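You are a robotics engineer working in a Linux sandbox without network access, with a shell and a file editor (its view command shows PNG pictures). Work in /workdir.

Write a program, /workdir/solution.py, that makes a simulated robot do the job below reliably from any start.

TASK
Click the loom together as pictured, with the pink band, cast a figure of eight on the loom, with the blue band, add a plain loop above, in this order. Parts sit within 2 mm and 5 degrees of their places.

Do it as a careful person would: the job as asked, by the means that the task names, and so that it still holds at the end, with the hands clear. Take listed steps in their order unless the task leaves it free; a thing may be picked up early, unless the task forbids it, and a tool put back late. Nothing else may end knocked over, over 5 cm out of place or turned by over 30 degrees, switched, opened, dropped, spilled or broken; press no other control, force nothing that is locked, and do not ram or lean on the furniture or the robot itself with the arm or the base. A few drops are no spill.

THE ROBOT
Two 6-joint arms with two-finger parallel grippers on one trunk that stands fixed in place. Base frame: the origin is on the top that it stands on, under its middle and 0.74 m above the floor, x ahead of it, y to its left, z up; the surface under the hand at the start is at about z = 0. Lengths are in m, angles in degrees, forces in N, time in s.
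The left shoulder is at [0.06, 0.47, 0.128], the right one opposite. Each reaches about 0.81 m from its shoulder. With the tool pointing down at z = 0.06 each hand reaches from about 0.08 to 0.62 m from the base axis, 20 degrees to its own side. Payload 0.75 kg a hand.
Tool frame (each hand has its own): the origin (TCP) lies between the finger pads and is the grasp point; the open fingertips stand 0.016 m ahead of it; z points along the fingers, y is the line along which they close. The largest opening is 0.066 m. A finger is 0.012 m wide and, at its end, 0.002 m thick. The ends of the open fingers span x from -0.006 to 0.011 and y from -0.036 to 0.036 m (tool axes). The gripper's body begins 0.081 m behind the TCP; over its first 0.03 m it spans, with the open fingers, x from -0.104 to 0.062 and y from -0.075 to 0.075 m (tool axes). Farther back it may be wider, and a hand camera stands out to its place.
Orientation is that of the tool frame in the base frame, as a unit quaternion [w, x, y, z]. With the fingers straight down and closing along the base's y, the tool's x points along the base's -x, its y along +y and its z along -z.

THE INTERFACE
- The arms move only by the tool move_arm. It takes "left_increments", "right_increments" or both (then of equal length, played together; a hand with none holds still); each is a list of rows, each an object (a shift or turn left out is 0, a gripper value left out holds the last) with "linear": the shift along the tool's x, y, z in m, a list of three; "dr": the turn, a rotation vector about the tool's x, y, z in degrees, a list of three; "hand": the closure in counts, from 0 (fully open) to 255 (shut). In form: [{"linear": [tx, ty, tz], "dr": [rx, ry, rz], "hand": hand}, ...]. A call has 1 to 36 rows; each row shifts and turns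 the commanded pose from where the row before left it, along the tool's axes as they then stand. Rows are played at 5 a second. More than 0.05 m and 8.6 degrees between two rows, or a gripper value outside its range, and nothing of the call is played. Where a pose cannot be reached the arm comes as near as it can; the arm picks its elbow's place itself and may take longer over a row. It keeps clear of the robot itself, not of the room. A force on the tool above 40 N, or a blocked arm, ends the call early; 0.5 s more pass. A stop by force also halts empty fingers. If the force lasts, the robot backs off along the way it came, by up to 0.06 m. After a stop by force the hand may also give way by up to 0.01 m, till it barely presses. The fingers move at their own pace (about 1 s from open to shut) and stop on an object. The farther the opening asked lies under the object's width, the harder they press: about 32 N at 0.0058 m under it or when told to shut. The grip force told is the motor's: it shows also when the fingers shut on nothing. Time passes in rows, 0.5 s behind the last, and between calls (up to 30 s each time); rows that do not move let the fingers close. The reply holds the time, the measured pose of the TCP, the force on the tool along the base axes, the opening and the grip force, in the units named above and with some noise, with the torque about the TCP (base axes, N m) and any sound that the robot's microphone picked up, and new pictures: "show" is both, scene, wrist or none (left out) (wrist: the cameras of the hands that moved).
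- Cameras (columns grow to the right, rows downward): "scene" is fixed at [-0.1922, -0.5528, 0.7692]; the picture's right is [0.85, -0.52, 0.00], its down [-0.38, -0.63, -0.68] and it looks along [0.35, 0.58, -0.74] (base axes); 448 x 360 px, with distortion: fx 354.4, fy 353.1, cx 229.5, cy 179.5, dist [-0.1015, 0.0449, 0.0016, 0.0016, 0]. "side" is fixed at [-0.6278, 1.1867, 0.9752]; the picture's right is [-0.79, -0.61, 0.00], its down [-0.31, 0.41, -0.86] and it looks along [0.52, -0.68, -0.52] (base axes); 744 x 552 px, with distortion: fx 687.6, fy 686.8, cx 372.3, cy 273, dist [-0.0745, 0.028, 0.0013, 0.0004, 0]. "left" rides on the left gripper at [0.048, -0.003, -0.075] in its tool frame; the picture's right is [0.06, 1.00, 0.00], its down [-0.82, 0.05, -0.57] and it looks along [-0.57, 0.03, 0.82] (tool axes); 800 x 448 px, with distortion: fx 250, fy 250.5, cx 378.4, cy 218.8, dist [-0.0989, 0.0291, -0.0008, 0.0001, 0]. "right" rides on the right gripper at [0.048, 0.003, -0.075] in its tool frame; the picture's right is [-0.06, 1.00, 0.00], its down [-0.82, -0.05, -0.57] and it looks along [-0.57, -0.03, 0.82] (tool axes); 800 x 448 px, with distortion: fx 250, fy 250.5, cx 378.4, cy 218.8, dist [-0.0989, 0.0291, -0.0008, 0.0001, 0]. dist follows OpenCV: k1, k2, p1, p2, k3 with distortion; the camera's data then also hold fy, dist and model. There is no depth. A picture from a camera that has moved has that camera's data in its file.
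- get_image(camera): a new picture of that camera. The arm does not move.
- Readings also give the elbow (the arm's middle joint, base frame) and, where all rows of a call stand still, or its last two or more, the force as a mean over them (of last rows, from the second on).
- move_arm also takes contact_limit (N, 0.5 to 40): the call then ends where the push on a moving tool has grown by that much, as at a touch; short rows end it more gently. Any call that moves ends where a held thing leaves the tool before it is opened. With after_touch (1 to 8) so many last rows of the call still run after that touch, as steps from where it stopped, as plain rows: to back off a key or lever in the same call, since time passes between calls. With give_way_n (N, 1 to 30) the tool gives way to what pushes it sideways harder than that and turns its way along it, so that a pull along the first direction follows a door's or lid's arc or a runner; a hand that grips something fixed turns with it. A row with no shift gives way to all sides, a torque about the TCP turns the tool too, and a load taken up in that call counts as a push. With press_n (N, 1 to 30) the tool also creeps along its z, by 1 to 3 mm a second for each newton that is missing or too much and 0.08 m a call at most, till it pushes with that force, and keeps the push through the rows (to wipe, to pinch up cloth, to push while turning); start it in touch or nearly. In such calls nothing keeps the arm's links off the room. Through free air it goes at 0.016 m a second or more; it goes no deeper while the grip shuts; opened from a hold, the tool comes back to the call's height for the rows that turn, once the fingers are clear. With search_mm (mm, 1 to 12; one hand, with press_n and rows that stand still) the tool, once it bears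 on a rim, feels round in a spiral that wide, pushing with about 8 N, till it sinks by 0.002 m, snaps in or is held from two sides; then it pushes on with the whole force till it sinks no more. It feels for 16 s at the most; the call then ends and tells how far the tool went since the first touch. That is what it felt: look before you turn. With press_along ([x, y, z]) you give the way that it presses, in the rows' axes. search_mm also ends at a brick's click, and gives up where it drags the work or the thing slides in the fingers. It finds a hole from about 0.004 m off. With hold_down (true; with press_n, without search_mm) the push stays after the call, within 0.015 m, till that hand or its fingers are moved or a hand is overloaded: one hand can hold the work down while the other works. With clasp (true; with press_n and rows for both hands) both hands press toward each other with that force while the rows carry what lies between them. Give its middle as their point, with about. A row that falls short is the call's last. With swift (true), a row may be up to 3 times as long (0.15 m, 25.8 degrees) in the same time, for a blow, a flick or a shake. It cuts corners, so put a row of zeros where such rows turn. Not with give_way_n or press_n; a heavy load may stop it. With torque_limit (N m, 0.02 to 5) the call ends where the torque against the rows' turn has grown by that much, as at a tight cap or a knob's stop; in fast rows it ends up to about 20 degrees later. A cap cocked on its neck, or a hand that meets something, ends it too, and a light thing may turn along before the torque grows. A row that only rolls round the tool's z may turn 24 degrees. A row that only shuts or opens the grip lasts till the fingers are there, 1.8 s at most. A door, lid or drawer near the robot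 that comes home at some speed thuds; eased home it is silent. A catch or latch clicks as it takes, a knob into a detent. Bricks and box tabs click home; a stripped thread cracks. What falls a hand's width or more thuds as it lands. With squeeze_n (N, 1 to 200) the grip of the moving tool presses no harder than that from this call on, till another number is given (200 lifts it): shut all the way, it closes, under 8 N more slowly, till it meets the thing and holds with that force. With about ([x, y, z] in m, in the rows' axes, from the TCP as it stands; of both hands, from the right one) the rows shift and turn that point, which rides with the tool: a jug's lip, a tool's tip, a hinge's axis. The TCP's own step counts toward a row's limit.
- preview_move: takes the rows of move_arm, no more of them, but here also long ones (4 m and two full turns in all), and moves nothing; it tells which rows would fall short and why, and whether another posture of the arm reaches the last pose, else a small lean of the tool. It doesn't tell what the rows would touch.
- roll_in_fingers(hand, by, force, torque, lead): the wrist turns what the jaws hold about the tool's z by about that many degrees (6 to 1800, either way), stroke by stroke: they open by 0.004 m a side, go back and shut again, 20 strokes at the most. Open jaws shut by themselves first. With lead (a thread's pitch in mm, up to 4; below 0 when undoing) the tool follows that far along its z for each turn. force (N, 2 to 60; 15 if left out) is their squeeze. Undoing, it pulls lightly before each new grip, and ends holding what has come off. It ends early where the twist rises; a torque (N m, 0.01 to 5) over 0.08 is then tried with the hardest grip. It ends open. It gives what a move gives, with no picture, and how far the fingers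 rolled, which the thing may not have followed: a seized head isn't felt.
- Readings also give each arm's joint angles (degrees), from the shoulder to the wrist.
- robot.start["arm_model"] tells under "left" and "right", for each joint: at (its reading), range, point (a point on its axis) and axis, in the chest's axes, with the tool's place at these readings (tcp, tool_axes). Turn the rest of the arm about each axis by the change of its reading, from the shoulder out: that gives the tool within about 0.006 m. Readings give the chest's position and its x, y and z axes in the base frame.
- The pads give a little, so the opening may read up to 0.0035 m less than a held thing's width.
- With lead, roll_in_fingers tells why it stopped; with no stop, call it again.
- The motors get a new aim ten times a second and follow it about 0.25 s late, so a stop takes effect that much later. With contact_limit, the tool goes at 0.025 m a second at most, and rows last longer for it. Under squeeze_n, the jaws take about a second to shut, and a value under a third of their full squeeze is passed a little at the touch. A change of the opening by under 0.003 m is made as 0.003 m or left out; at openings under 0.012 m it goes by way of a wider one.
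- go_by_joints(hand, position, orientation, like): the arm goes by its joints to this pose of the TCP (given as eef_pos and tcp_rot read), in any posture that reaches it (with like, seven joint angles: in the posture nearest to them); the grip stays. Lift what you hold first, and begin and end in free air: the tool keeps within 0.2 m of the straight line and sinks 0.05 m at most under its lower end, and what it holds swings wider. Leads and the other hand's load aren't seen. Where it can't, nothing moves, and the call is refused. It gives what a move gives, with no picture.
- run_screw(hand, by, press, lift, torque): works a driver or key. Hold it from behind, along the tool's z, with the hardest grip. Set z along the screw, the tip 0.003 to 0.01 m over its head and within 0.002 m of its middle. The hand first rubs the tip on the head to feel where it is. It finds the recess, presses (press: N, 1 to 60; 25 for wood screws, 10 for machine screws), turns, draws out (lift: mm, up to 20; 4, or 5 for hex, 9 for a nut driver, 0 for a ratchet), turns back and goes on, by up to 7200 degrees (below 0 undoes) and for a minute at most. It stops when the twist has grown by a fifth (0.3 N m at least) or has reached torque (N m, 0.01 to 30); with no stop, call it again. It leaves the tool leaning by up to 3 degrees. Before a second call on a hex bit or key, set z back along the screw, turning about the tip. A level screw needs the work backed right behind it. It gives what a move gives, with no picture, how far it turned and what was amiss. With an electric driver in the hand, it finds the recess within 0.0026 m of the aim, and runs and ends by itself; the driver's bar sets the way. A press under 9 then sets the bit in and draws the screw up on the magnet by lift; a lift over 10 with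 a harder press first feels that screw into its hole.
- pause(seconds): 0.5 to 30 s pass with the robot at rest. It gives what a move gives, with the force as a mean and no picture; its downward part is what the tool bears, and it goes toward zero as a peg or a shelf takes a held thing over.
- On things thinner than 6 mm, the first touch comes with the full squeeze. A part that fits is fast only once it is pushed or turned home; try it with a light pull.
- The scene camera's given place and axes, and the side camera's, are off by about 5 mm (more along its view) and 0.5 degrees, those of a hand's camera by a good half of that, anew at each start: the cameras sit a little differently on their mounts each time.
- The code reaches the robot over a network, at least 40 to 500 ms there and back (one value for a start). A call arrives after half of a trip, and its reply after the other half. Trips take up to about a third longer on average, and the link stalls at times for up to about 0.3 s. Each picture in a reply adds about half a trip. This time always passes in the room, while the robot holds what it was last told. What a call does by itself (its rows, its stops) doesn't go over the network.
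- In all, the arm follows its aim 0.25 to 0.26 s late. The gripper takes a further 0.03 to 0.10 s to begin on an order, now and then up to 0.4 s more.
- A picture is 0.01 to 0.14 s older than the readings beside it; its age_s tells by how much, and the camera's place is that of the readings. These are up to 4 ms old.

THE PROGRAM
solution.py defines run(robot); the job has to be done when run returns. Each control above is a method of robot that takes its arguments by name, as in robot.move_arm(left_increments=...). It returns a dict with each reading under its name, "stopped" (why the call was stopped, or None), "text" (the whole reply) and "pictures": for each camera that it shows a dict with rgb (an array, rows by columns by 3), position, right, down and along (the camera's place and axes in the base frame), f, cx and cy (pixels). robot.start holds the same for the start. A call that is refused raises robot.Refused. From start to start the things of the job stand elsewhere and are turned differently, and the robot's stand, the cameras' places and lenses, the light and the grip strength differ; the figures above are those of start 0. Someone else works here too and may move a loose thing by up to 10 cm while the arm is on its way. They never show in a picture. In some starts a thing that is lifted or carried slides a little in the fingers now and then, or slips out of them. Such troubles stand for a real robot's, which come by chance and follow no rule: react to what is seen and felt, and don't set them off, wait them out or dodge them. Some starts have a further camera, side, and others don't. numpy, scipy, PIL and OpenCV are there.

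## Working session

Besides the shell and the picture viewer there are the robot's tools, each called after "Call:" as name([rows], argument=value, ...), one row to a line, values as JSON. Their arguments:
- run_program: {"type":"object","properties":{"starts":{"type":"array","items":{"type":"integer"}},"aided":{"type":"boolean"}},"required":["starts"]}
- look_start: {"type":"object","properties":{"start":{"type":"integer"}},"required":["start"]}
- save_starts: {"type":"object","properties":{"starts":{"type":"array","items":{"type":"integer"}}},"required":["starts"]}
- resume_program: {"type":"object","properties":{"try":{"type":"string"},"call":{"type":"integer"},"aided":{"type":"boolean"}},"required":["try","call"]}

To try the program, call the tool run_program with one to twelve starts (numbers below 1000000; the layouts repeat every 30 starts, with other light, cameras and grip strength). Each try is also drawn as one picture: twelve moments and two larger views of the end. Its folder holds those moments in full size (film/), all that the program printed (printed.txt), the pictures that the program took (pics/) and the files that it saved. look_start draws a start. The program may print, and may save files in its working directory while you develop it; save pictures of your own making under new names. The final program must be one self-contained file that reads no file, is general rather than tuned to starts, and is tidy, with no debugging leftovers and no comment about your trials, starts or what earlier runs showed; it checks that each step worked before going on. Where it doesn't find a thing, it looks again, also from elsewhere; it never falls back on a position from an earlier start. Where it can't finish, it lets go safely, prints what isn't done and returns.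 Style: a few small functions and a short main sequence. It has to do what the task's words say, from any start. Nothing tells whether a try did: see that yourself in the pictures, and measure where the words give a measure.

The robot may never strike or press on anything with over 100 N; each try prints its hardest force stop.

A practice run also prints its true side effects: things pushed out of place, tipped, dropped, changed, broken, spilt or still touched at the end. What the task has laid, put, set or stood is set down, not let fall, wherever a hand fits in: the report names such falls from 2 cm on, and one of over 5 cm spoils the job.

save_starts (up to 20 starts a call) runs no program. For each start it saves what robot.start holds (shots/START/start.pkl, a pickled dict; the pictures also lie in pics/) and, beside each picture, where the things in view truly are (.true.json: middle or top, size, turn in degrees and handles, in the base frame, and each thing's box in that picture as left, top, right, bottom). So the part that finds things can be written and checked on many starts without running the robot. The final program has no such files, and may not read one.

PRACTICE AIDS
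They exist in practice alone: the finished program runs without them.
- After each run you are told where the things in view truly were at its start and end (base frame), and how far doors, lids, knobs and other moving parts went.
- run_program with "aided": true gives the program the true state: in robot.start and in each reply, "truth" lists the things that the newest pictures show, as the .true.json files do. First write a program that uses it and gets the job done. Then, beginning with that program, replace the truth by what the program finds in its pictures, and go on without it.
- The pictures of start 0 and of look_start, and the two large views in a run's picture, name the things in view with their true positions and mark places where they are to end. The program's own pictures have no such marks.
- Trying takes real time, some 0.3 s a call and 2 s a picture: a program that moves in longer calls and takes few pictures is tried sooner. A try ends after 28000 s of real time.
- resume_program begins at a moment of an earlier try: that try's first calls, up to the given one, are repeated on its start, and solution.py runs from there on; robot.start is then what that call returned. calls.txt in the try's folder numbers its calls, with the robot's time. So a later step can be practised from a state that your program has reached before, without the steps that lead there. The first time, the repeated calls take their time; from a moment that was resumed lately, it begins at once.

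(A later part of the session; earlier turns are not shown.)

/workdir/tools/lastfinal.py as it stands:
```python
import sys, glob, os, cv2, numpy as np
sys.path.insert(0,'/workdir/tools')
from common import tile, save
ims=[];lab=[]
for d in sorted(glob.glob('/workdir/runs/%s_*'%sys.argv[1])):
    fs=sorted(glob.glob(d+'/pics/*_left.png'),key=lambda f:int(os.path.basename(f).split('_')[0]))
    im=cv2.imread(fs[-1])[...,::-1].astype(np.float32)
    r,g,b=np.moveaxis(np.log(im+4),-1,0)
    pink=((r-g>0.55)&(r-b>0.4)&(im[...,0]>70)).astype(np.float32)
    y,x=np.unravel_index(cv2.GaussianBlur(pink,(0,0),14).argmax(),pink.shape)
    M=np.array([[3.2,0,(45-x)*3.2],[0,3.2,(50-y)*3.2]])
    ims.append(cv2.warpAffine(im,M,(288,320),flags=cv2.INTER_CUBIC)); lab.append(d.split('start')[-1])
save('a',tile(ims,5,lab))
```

Call:
run_program(starts=[210,211,212,213,214,215,216,217,218,219])

```text
start 210: the program ran to its end; ended at 1507 s after 1145 calls; force stops 0; side effects: none; picture: runs/095_start210/film.png
truly, at the start (base frame, m): cross piece middle [0.259, -0.112, 0.005], turned -147.0 degrees; cross piece middle [0.063, -0.325, 0.005], turned 63.0 degrees; cross piece middle [0.353, -0.039, 0.005], turned -43.0 degrees; cross piece middle [0.254, -0.192, 0.005], turned 102.0 degrees; peg bar middle [0.09, 0.2, 0.004], turned 172.0 degrees; peg bar middle [0.325, 0.124, 0.004], turned -117.0 degrees; peg bar middle [0.196, 0.273, 0.004], turned -77.0 degrees; peg bar middle [0.254, 0.211, 0.004], turned 84.0 degrees; pink band middle [0.295, -0.004, 0.015]; loom board middle [0.185, -0.03, 0.009], turned -90.0 degrees; blue band middle [0.295, -0.056, 0.015]; leaflet middle [0.505, 0.191, 0.133], turned -93.0 degrees; cast-on chart middle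 [0.449, -0.25, 0.089], turned -90.0 degrees
truly, at the end (base frame, m): cross piece middle [0.185, 0.0, 0.019], turned -90.0 degrees; cross piece middle [0.185, -0.12, 0.019], turned 90.0 degrees; cross piece middle [0.185, -0.06, 0.019], turned -90.0 degrees; cross piece middle [0.185, 0.06, 0.019], turned 90.0 degrees; peg bar middle [0.202, 0.03, 0.026], turned -90.0 degrees; peg bar middle [0.168, 0.03, 0.026], turned -90.0 degrees; peg bar middle [0.202, -0.09, 0.026], turned -90.0 degrees; peg bar middle [0.168, -0.09, 0.026], turned -90.0 degrees; pink band middle [0.202, -0.131, 0.025]; loom board middle [0.185, -0.03, 0.009], turned -90.0 degrees; blue band middle [0.202, -0.13, 0.03]; cast-on chart middle [0.449, -0.25, 0.089], turned -90.0 degrees; notebook middle [0.485, -0.59, 0.007], turned -82.0 degrees; leaflet middle [0.505, 0.191, 0.133], turned -93.0 degrees

start 211: the program ran to its end; ended at 1474 s after 1077 calls; force stops 0; side effects: none; picture: runs/095_start211/film.png
truly, at the start (base frame, m): cross piece middle [0.207, -0.308, 0.005], turned 66.0 degrees; cross piece middle [0.272, -0.407, 0.005], turned -111.0 degrees; cross piece middle [0.301, -0.509, 0.005], turned -59.0 degrees; cross piece middle [0.023, -0.247, 0.005], turned 26.0 degrees; peg bar middle [0.132, 0.087, 0.004], turned -156.0 degrees; peg bar middle [0.317, 0.18, 0.004], turned 170.0 degrees; peg bar middle [0.108, -0.13, 0.004], turned -57.0 degrees; peg bar middle [0.331, 0.072, 0.004], turned 157.0 degrees; loom board middle [0.235, -0.13, 0.009], turned -90.0 degrees; cast-on chart middle [0.499, -0.35, 0.089], turned -90.0 degrees; notebook middle [0.535, -0.69, 0.007], turned -82.0 degrees
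truly, at the end (base frame, m): cross piece middle [0.235, -0.04, 0.019], turned 89.0 degrees; cross piece middle [0.235, -0.22, 0.019], turned -90.0 degrees; cross piece middle [0.235, -0.16, 0.019], turned -90.0 degrees; cross piece middle [0.235, -0.1, 0.019], turned 89.0 degrees; peg bar middle [0.252, -0.19, 0.026], turned -90.0 degrees; peg bar middle [0.252, -0.07, 0.026], turned -90.0 degrees; peg bar middle [0.218, -0.07, 0.026], turned -90.0 degrees; peg bar middle [0.218, -0.19, 0.026], turned -90.0 degrees; pink band middle [0.252, -0.231, 0.026]; loom board middle [0.235, -0.13, 0.009], turned -90.0 degrees; blue band middle [0.252, -0.23, 0.03]; cast-on chart middle [0.499, -0.35, 0.089], turned -90.0 degrees; notebook middle [0.535, -0.69, 0.007], turned -82.0 degrees
Trying again, as a peg bar was not where it had been.
Trying again, as the left arm was stopped (stopped in row 6 (left hand): the held thing left the tool; the commanded pose is now the measured one).

start 212: the program ran to its end; ended at 1447 s after 1006 calls; force stops 0; side effects: none; picture: runs/095_start212/film.png
truly, at the start (base frame, m): cross piece middle [0.1, -0.345, 0.005], turned 169.0 degrees; cross piece middle [0.136, 0.032, 0.005], turned -2.0 degrees; cross piece middle [0.282, -0.235, 0.005], turned -80.0 degrees; cross piece middle [0.079, -0.181, 0.005], turned 95.0 degrees; peg bar middle [0.287, 0.38, 0.004], turned -67.0 degrees; peg bar middle [0.218, 0.236, 0.004], turned -6.0 degrees; peg bar middle [0.157, 0.352, 0.004], turned -2.0 degrees; peg bar middle [0.377, 0.269, 0.004], turned -149.0 degrees; loom board middle [0.235, 0.02, 0.009], turned -90.0 degrees; cast-on chart middle [0.499, -0.2, 0.089], turned -90.0 degrees;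 leaflet middle [0.555, 0.193, 0.133], turned -92.0 degrees
truly, at the end (base frame, m): cross piece middle [0.235, -0.07, 0.019], turned 90.0 degrees; cross piece middle [0.235, 0.11, 0.019], turned -90.0 degrees; cross piece middle [0.235, -0.01, 0.019], turned -90.0 degrees; cross piece middle [0.235, 0.05, 0.019], turned 90.0 degrees; peg bar middle [0.252, -0.04, 0.026], turned -90.0 degrees; peg bar middle [0.218, -0.04, 0.026], turned -90.0 degrees; peg bar middle [0.252, 0.08, 0.026], turned -90.0 degrees; peg bar middle [0.218, 0.08, 0.026], turned -90.0 degrees; pink band middle [0.252, -0.081, 0.026]; loom board middle [0.235, 0.02, 0.009], turned -90.0 degrees; blue band middle [0.252, -0.08, 0.031]; notebook middle [0.535, -0.54, 0.007], turned -82.0 degrees; cast-on chart middle [0.499, -0.2, 0.089], turned -90.0 degrees; leaflet middle [0.555, 0.193, 0.133], turned -92.0 degrees

start 213: the program ran to its end; ended at 1456 s after 858 calls; force stops 0; side effects: none; picture: runs/095_start213/film.png
truly, at the start (base frame, m): cross piece middle [0.365, -0.222, 0.005], turned -135.0 degrees; cross piece middle [0.441, -0.213, 0.005], turned -27.0 degrees; cross piece middle [0.063, -0.197, 0.005], turned -14.0 degrees; cross piece middle [0.403, -0.315, 0.005], turned 155.0 degrees; peg bar middle [0.353, 0.03, 0.004], turned 128.0 degrees; peg bar middle [0.17, 0.121, 0.004], turned -58.0 degrees; peg bar middle [0.35, 0.182, 0.004], turned 92.0 degrees; peg bar middle [0.124, -0.074, 0.004], turned 177.0 degrees; loom board middle [0.285, -0.13, 0.009], turned -90.0 degrees; cast-on chart middle [0.549, -0.35, 0.089], turned -90.0 degrees; leaflet middle [0.61, 0.037, 0.133], turned -89.0 degrees
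truly, at the end (base frame, m): cross piece middle [0.285, -0.1, 0.019], turned -90.0 degrees; cross piece middle [0.285, -0.22, 0.019], turned -90.0 degrees; cross piece middle [0.285, -0.04, 0.019], turned -90.0 degrees; cross piece middle [0.285, -0.16, 0.019], turned 90.0 degrees; peg bar middle [0.268, -0.07, 0.026], turned -90.0 degrees; peg bar middle [0.302, -0.19, 0.026], turned -90.0 degrees; peg bar middle [0.268, -0.19, 0.026], turned -90.0 degrees; peg bar middle [0.302, -0.07, 0.026], turned -90.0 degrees; pink band middle [0.302, -0.23, 0.024]; loom board middle [0.285, -0.13, 0.009], turned -90.0 degrees; blue band middle [0.302, -0.23, 0.03]; cast-on chart middle [0.549, -0.35, 0.089], turned -90.0 degrees

start 214: the program ran to its end; ended at 1484 s after 1035 calls; force stops 0; side effects: none; picture: runs/095_start214/film.png
truly, at the start (base frame, m): cross piece middle [0.109, -0.275, 0.005], turned -168.0 degrees; cross piece middle [0.325, -0.079, 0.005], turned -87.0 degrees; cross piece middle [0.387, 0.051, 0.005], turned -165.0 degrees; cross piece middle [0.358, -0.15, 0.005], turned 139.0 degrees; peg bar middle [0.235, 0.34, 0.004], turned -115.0 degrees; peg bar middle [0.381, 0.211, 0.004], turned 111.0 degrees; peg bar middle [0.111, 0.2, 0.004], turned -3.0 degrees; peg bar middle [0.236, 0.221, 0.004], turned -24.0 degrees; loom board middle [0.235, 0.02, 0.009], turned -90.0 degrees; cast-on chart middle [0.499, -0.2, 0.089], turned -90.0 degrees; leaflet middle [0.542, 0.216, 0.133], turned -89.0 degrees
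truly, at the end (base frame, m): cross piece middle [0.235, -0.01, 0.019], turned -90.0 degrees; cross piece middle [0.235, 0.05, 0.019], turned -90.0 degrees; cross piece middle [0.235, 0.11, 0.019], turned -90.0 degrees; cross piece middle [0.235, -0.07, 0.019], turned 90.0 degrees; peg bar middle [0.218, -0.04, 0.026], turned -90.0 degrees; peg bar middle [0.218, 0.08, 0.026], turned -90.0 degrees; peg bar middle [0.252, -0.04, 0.026], turned -90.0 degrees; peg bar middle [0.252, 0.08, 0.026], turned -90.0 degrees; pink band middle [0.252, -0.081, 0.025]; loom board middle [0.235, 0.02, 0.009], turned -90.0 degrees; blue band middle [0.252, -0.08, 0.03]; notebook middle [0.535, -0.54, 0.007], turned -82.0 degrees; cast-on chart middle [0.499, -0.2, 0.089], turned -90.0 degrees; leaflet middle [0.542, 0.216, 0.133], turned -89.0 degrees
Trying again, as a cross piece was not where it had been.

start 215: the program ran to its end; ended at 1225 s after 918 calls; force stops 0; side effects: none; picture: runs/095_start215/film.png
truly, at the start (base frame, m): cross piece middle [0.336, -0.203, 0.005], turned -152.0 degrees; cross piece middle [0.384, -0.126, 0.005], turned 164.0 degrees; cross piece middle [0.388, 0.142, 0.005], turned -76.0 degrees; cross piece middle [0.431, -0.176, 0.005], turned -40.0 degrees; peg bar middle [0.087, 0.129, 0.004], turned -132.0 degrees; peg bar middle [0.232, 0.246, 0.004], turned 150.0 degrees; peg bar middle [0.256, 0.353, 0.004], turned 11.0 degrees; peg bar middle [0.386, 0.21, 0.004], turned -13.0 degrees; loom board middle [0.285, 0.02, 0.009], turned -90.0 degrees; cast-on chart middle [0.549, -0.2, 0.089], turned -90.0 degrees; leaflet middle [0.598, 0.262, 0.133], turned -93.0 degrees
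truly, at the end (base frame, m): cross piece middle [0.285, 0.05, 0.019], turned -90.0 degrees; cross piece middle [0.285, -0.01, 0.019], turned 90.0 degrees; cross piece middle [0.285, 0.11, 0.019], turned -90.0 degrees; cross piece middle [0.285, -0.07, 0.019], turned -90.0 degrees; peg bar middle [0.268, -0.04, 0.026], turned -90.0 degrees; peg bar middle [0.302, 0.08, 0.026], turned -90.0 degrees; peg bar middle [0.268, 0.08, 0.026], turned -90.0 degrees; peg bar middle [0.302, -0.04, 0.026], turned -90.0 degrees; pink band middle [0.302, -0.08, 0.024]; loom board middle [0.285, 0.02, 0.009], turned -90.0 degrees; blue band middle [0.302, -0.08, 0.03]; notebook middle [0.585, -0.54, 0.007], turned -82.0 degrees; leaflet middle [0.598, 0.262, 0.133], turned -93.0 degrees; cast-on chart middle [0.549, -0.2, 0.089], turned -90.0 degrees

start 216: the program ran to its end; ended at 1288 s after 1049 calls; force stops 0; side effects: none; picture: runs/095_start216/film.png
truly, at the start (base frame, m): cross piece middle [0.041, -0.154, 0.005], turned 99.0 degrees; cross piece middle [0.138, -0.232, 0.005], turned 178.0 degrees; cross piece middle [0.391, 0.083, 0.005], turned 86.0 degrees; cross piece middle [0.068, -0.335, 0.005], turned -116.0 degrees; peg bar middle [0.319, 0.151, 0.004], turned -34.0 degrees; peg bar middle [0.087, 0.129, 0.004], turned -27.0 degrees; peg bar middle [0.254, 0.329, 0.004], turned -46.0 degrees; peg bar middle [0.408, 0.165, 0.004], turned 91.0 degrees; loom board middle [0.235, 0.02, 0.009], turned -90.0 degrees; cast-on chart middle [0.499, -0.2, 0.089], turned -90.0 degrees; leaflet middle [0.532, 0.219, 0.133], turned -88.0 degrees
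truly, at the end (base frame, m): cross piece middle [0.235, 0.05, 0.019], turned 90.0 degrees; cross piece middle [0.235, -0.01, 0.019], turned 89.0 degrees; cross piece middle [0.235, 0.11, 0.019], turned -90.0 degrees; cross piece middle [0.235, -0.07, 0.019], turned -90.0 degrees; peg bar middle [0.252, -0.04, 0.026], turned -90.0 degrees; peg bar middle [0.218, 0.08, 0.026], turned -90.0 degrees; peg bar middle [0.252, 0.08, 0.026], turned -90.0 degrees; peg bar middle [0.218, -0.04, 0.026], turned -90.0 degrees; pink band middle [0.251, -0.081, 0.027]; loom board middle [0.235, 0.02, 0.009], turned -90.0 degrees; blue band middle [0.251, -0.08, 0.031]; notebook middle [0.535, -0.54, 0.007], turned -82.0 degrees; leaflet middle [0.532, 0.219, 0.133], turned -88.0 degrees; cast-on chart middle [0.499, -0.2, 0.089], turned -90.0 degrees

start 217: the program ran to its end; ended at 1597 s after 1023 calls; force stops 0; side effects: none; picture: runs/095_start217/film.png
truly, at the start (base frame, m): cross piece middle [0.171, -0.223, 0.005], turned -178.0 degrees; cross piece middle [0.117, -0.347, 0.005], turned -79.0 degrees; cross piece middle [0.322, -0.272, 0.005], turned -39.0 degrees; cross piece middle [0.364, 0.039, 0.005], turned 118.0 degrees; peg bar middle [0.151, 0.063, 0.004], turned 28.0 degrees; peg bar middle [0.185, 0.221, 0.004], turned 73.0 degrees; peg bar middle [0.33, 0.158, 0.004], turned 137.0 degrees; peg bar middle [0.167, -0.115, 0.004], turned 90.0 degrees; loom board middle [0.285, -0.08, 0.009], turned -90.0 degrees; leaflet middle [0.548, 0.187, 0.133], turned -79.0 degrees; cast-on chart middle [0.549, -0.3, 0.089], turned -90.0 degrees
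truly, at the end (base frame, m): cross piece middle [0.285, 0.01, 0.019], turned -90.0 degrees; cross piece middle [0.285, -0.17, 0.019], turned -90.0 degrees; cross piece middle [0.285, -0.05, 0.019], turned -90.0 degrees; cross piece middle [0.285, -0.11, 0.019], turned 90.0 degrees; peg bar middle [0.302, -0.02, 0.026], turned -90.0 degrees; peg bar middle [0.268, -0.02, 0.026], turned -90.0 degrees; peg bar middle [0.302, -0.14, 0.026], turned -90.0 degrees; peg bar middle [0.268, -0.14, 0.026], turned -90.0 degrees; pink band middle [0.302, -0.181, 0.025]; loom board middle [0.285, -0.08, 0.009], turned -90.0 degrees; blue band middle [0.302, -0.18, 0.029]; cast-on chart middle [0.549, -0.3, 0.089], turned -90.0 degrees; notebook middle [0.585, -0.64, 0.007], turned -82.0 degrees; leaflet middle [0.548, 0.187, 0.133], turned -79.0 degrees

start 218: the program ran to its end; ended at 1235 s after 935 calls; force stops 0; side effects: none; picture: runs/095_start218/film.png
truly, at the start (base frame, m): cross piece middle [0.295, -0.263, 0.005], turned 96.0 degrees; cross piece middle [0.096, -0.175, 0.005], turned -55.0 degrees; cross piece middle [0.301, -0.432, 0.005], turned -24.0 degrees; cross piece middle [0.358, -0.135, 0.005], turned 123.0 degrees; peg bar middle [0.104, 0.066, 0.004], turned -8.0 degrees; peg bar middle [0.218, 0.181, 0.004], turned 32.0 degrees; peg bar middle [0.075, 0.219, 0.004], turned 1.0 degrees; peg bar middle [0.243, 0.077, 0.004], turned -179.0 degrees; pink band middle [0.295, -0.104, 0.015]; loom board middle [0.185, -0.13, 0.009], turned -90.0 degrees; blue band middle [0.295, -0.156, 0.015]; cast-on chart middle [0.449, -0.35, 0.089], turned -90.0 degrees; notebook middle [0.485, -0.69, 0.007], turned -82.0 degrees
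truly, at the end (base frame, m): cross piece middle [0.185, -0.22, 0.019], turned 90.0 degrees; cross piece middle [0.185, -0.1, 0.019], turned -90.0 degrees; cross piece middle [0.185, -0.04, 0.019], turned -90.0 degrees; cross piece middle [0.185, -0.16, 0.019], turned -90.0 degrees; peg bar middle [0.168, -0.19, 0.026], turned -90.0 degrees; peg bar middle [0.168, -0.07, 0.026], turned -90.0 degrees; peg bar middle [0.202, -0.07, 0.026], turned -90.0 degrees; peg bar middle [0.202, -0.19, 0.026], turned -90.0 degrees; pink band middle [0.201, -0.231, 0.025]; loom board middle [0.185, -0.13, 0.009], turned -90.0 degrees; blue band middle [0.201, -0.23, 0.03]; cast-on chart middle [0.449, -0.35, 0.089], turned -90.0 degrees; notebook middle [0.485, -0.69, 0.007], turned -82.0 degrees

start 219: the program ran to its end; ended at 1229 s after 1060 calls; force stops 0; side effects: none; picture: runs/095_start219/film.png
truly, at the start (base frame, m): cross piece middle [0.13, -0.055, 0.005], turned 71.0 degrees; cross piece middle [0.272, -0.155, 0.005], turned -75.0 degrees; cross piece middle [0.214, -0.207, 0.005], turned -4.0 degrees; cross piece middle [0.182, -0.333, 0.005], turned 38.0 degrees; peg bar middle [0.146, 0.069, 0.004], turned -86.0 degrees; peg bar middle [0.361, 0.374, 0.004], turned -80.0 degrees; peg bar middle [0.362, 0.087, 0.004], turned 87.0 degrees; peg bar middle [0.155, 0.278, 0.004], turned -1.0 degrees; loom board middle [0.285, 0.07, 0.009], turned -90.0 degrees; leaflet middle [0.566, 0.294, 0.133], turned -85.0 degrees; cast-on chart middle [0.549, -0.15, 0.089], turned -90.0 degrees
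truly, at the end (base frame, m): cross piece middle [0.285, 0.16, 0.019], turned 90.0 degrees; cross piece middle [0.285, -0.02, 0.019], turned -90.0 degrees; cross piece middle [0.285, 0.04, 0.019], turned -90.0 degrees; cross piece middle [0.285, 0.1, 0.019], turned 90.0 degrees; peg bar middle [0.268, 0.13, 0.026], turned -90.0 degrees; peg bar middle [0.302, 0.13, 0.026], turned -90.0 degrees; peg bar middle [0.268, 0.01, 0.026], turned -90.0 degrees; peg bar middle [0.302, 0.01, 0.026], turned -90.0 degrees; pink band middle [0.302, -0.031, 0.025]; loom board middle [0.285, 0.07, 0.009], turned -90.0 degrees; blue band middle [0.302, -0.03, 0.028]; leaflet middle [0.566, 0.294, 0.133], turned -85.0 degrees; notebook middle [0.585, -0.49, 0.007], turned -82.0 degrees
```

```bash
cd /workdir; python tools/lastfinal.py 095; cmp solution.py runs/095_start210/solution.py && echo same; grep -n -i "dbg\|say(\|TRACE\|checkpoint\|trial\|pickle\|open(\|truth" solution.py; grep -n "print(" solution.py
```

```text
same
1603:    print('Trying again, as %s.' % trouble)
1872:            print('Trying again, as %s.' % trouble)
1895:        print('Stopped, as %s. Not done: %s.' % (trouble, ', '.join(name for name, *_ in left)))
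```

View /workdir/v/a.png

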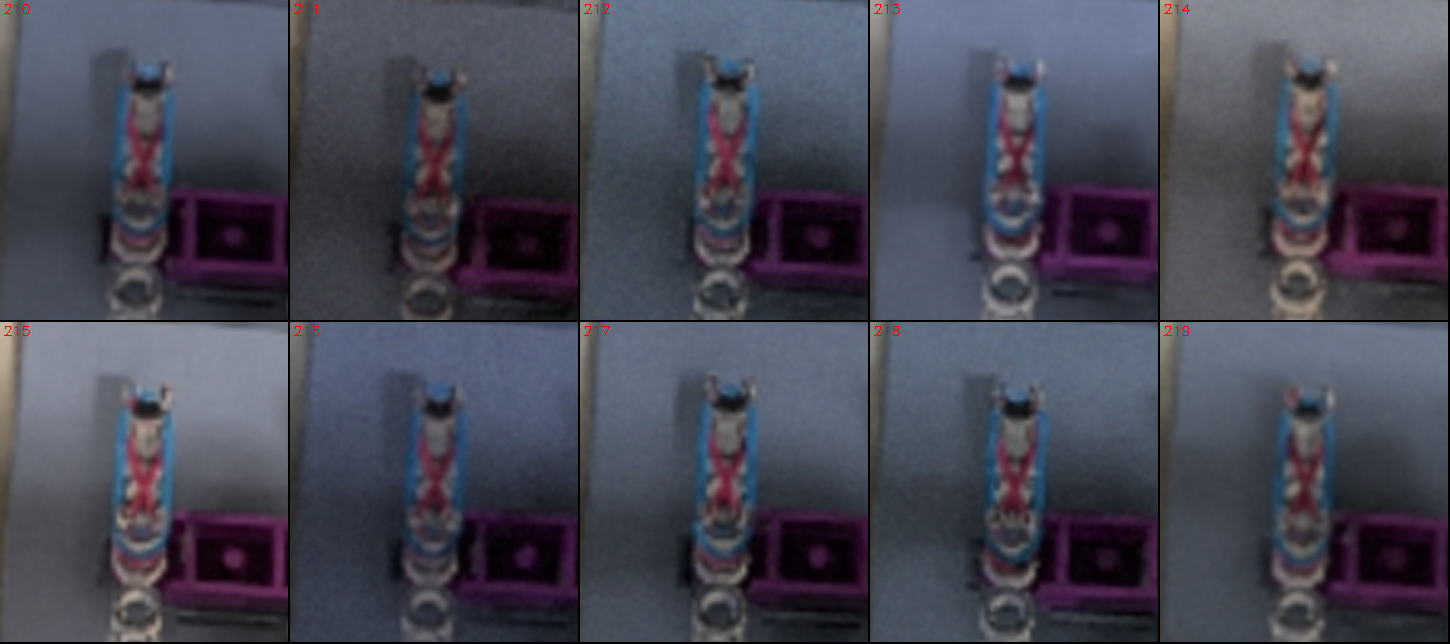

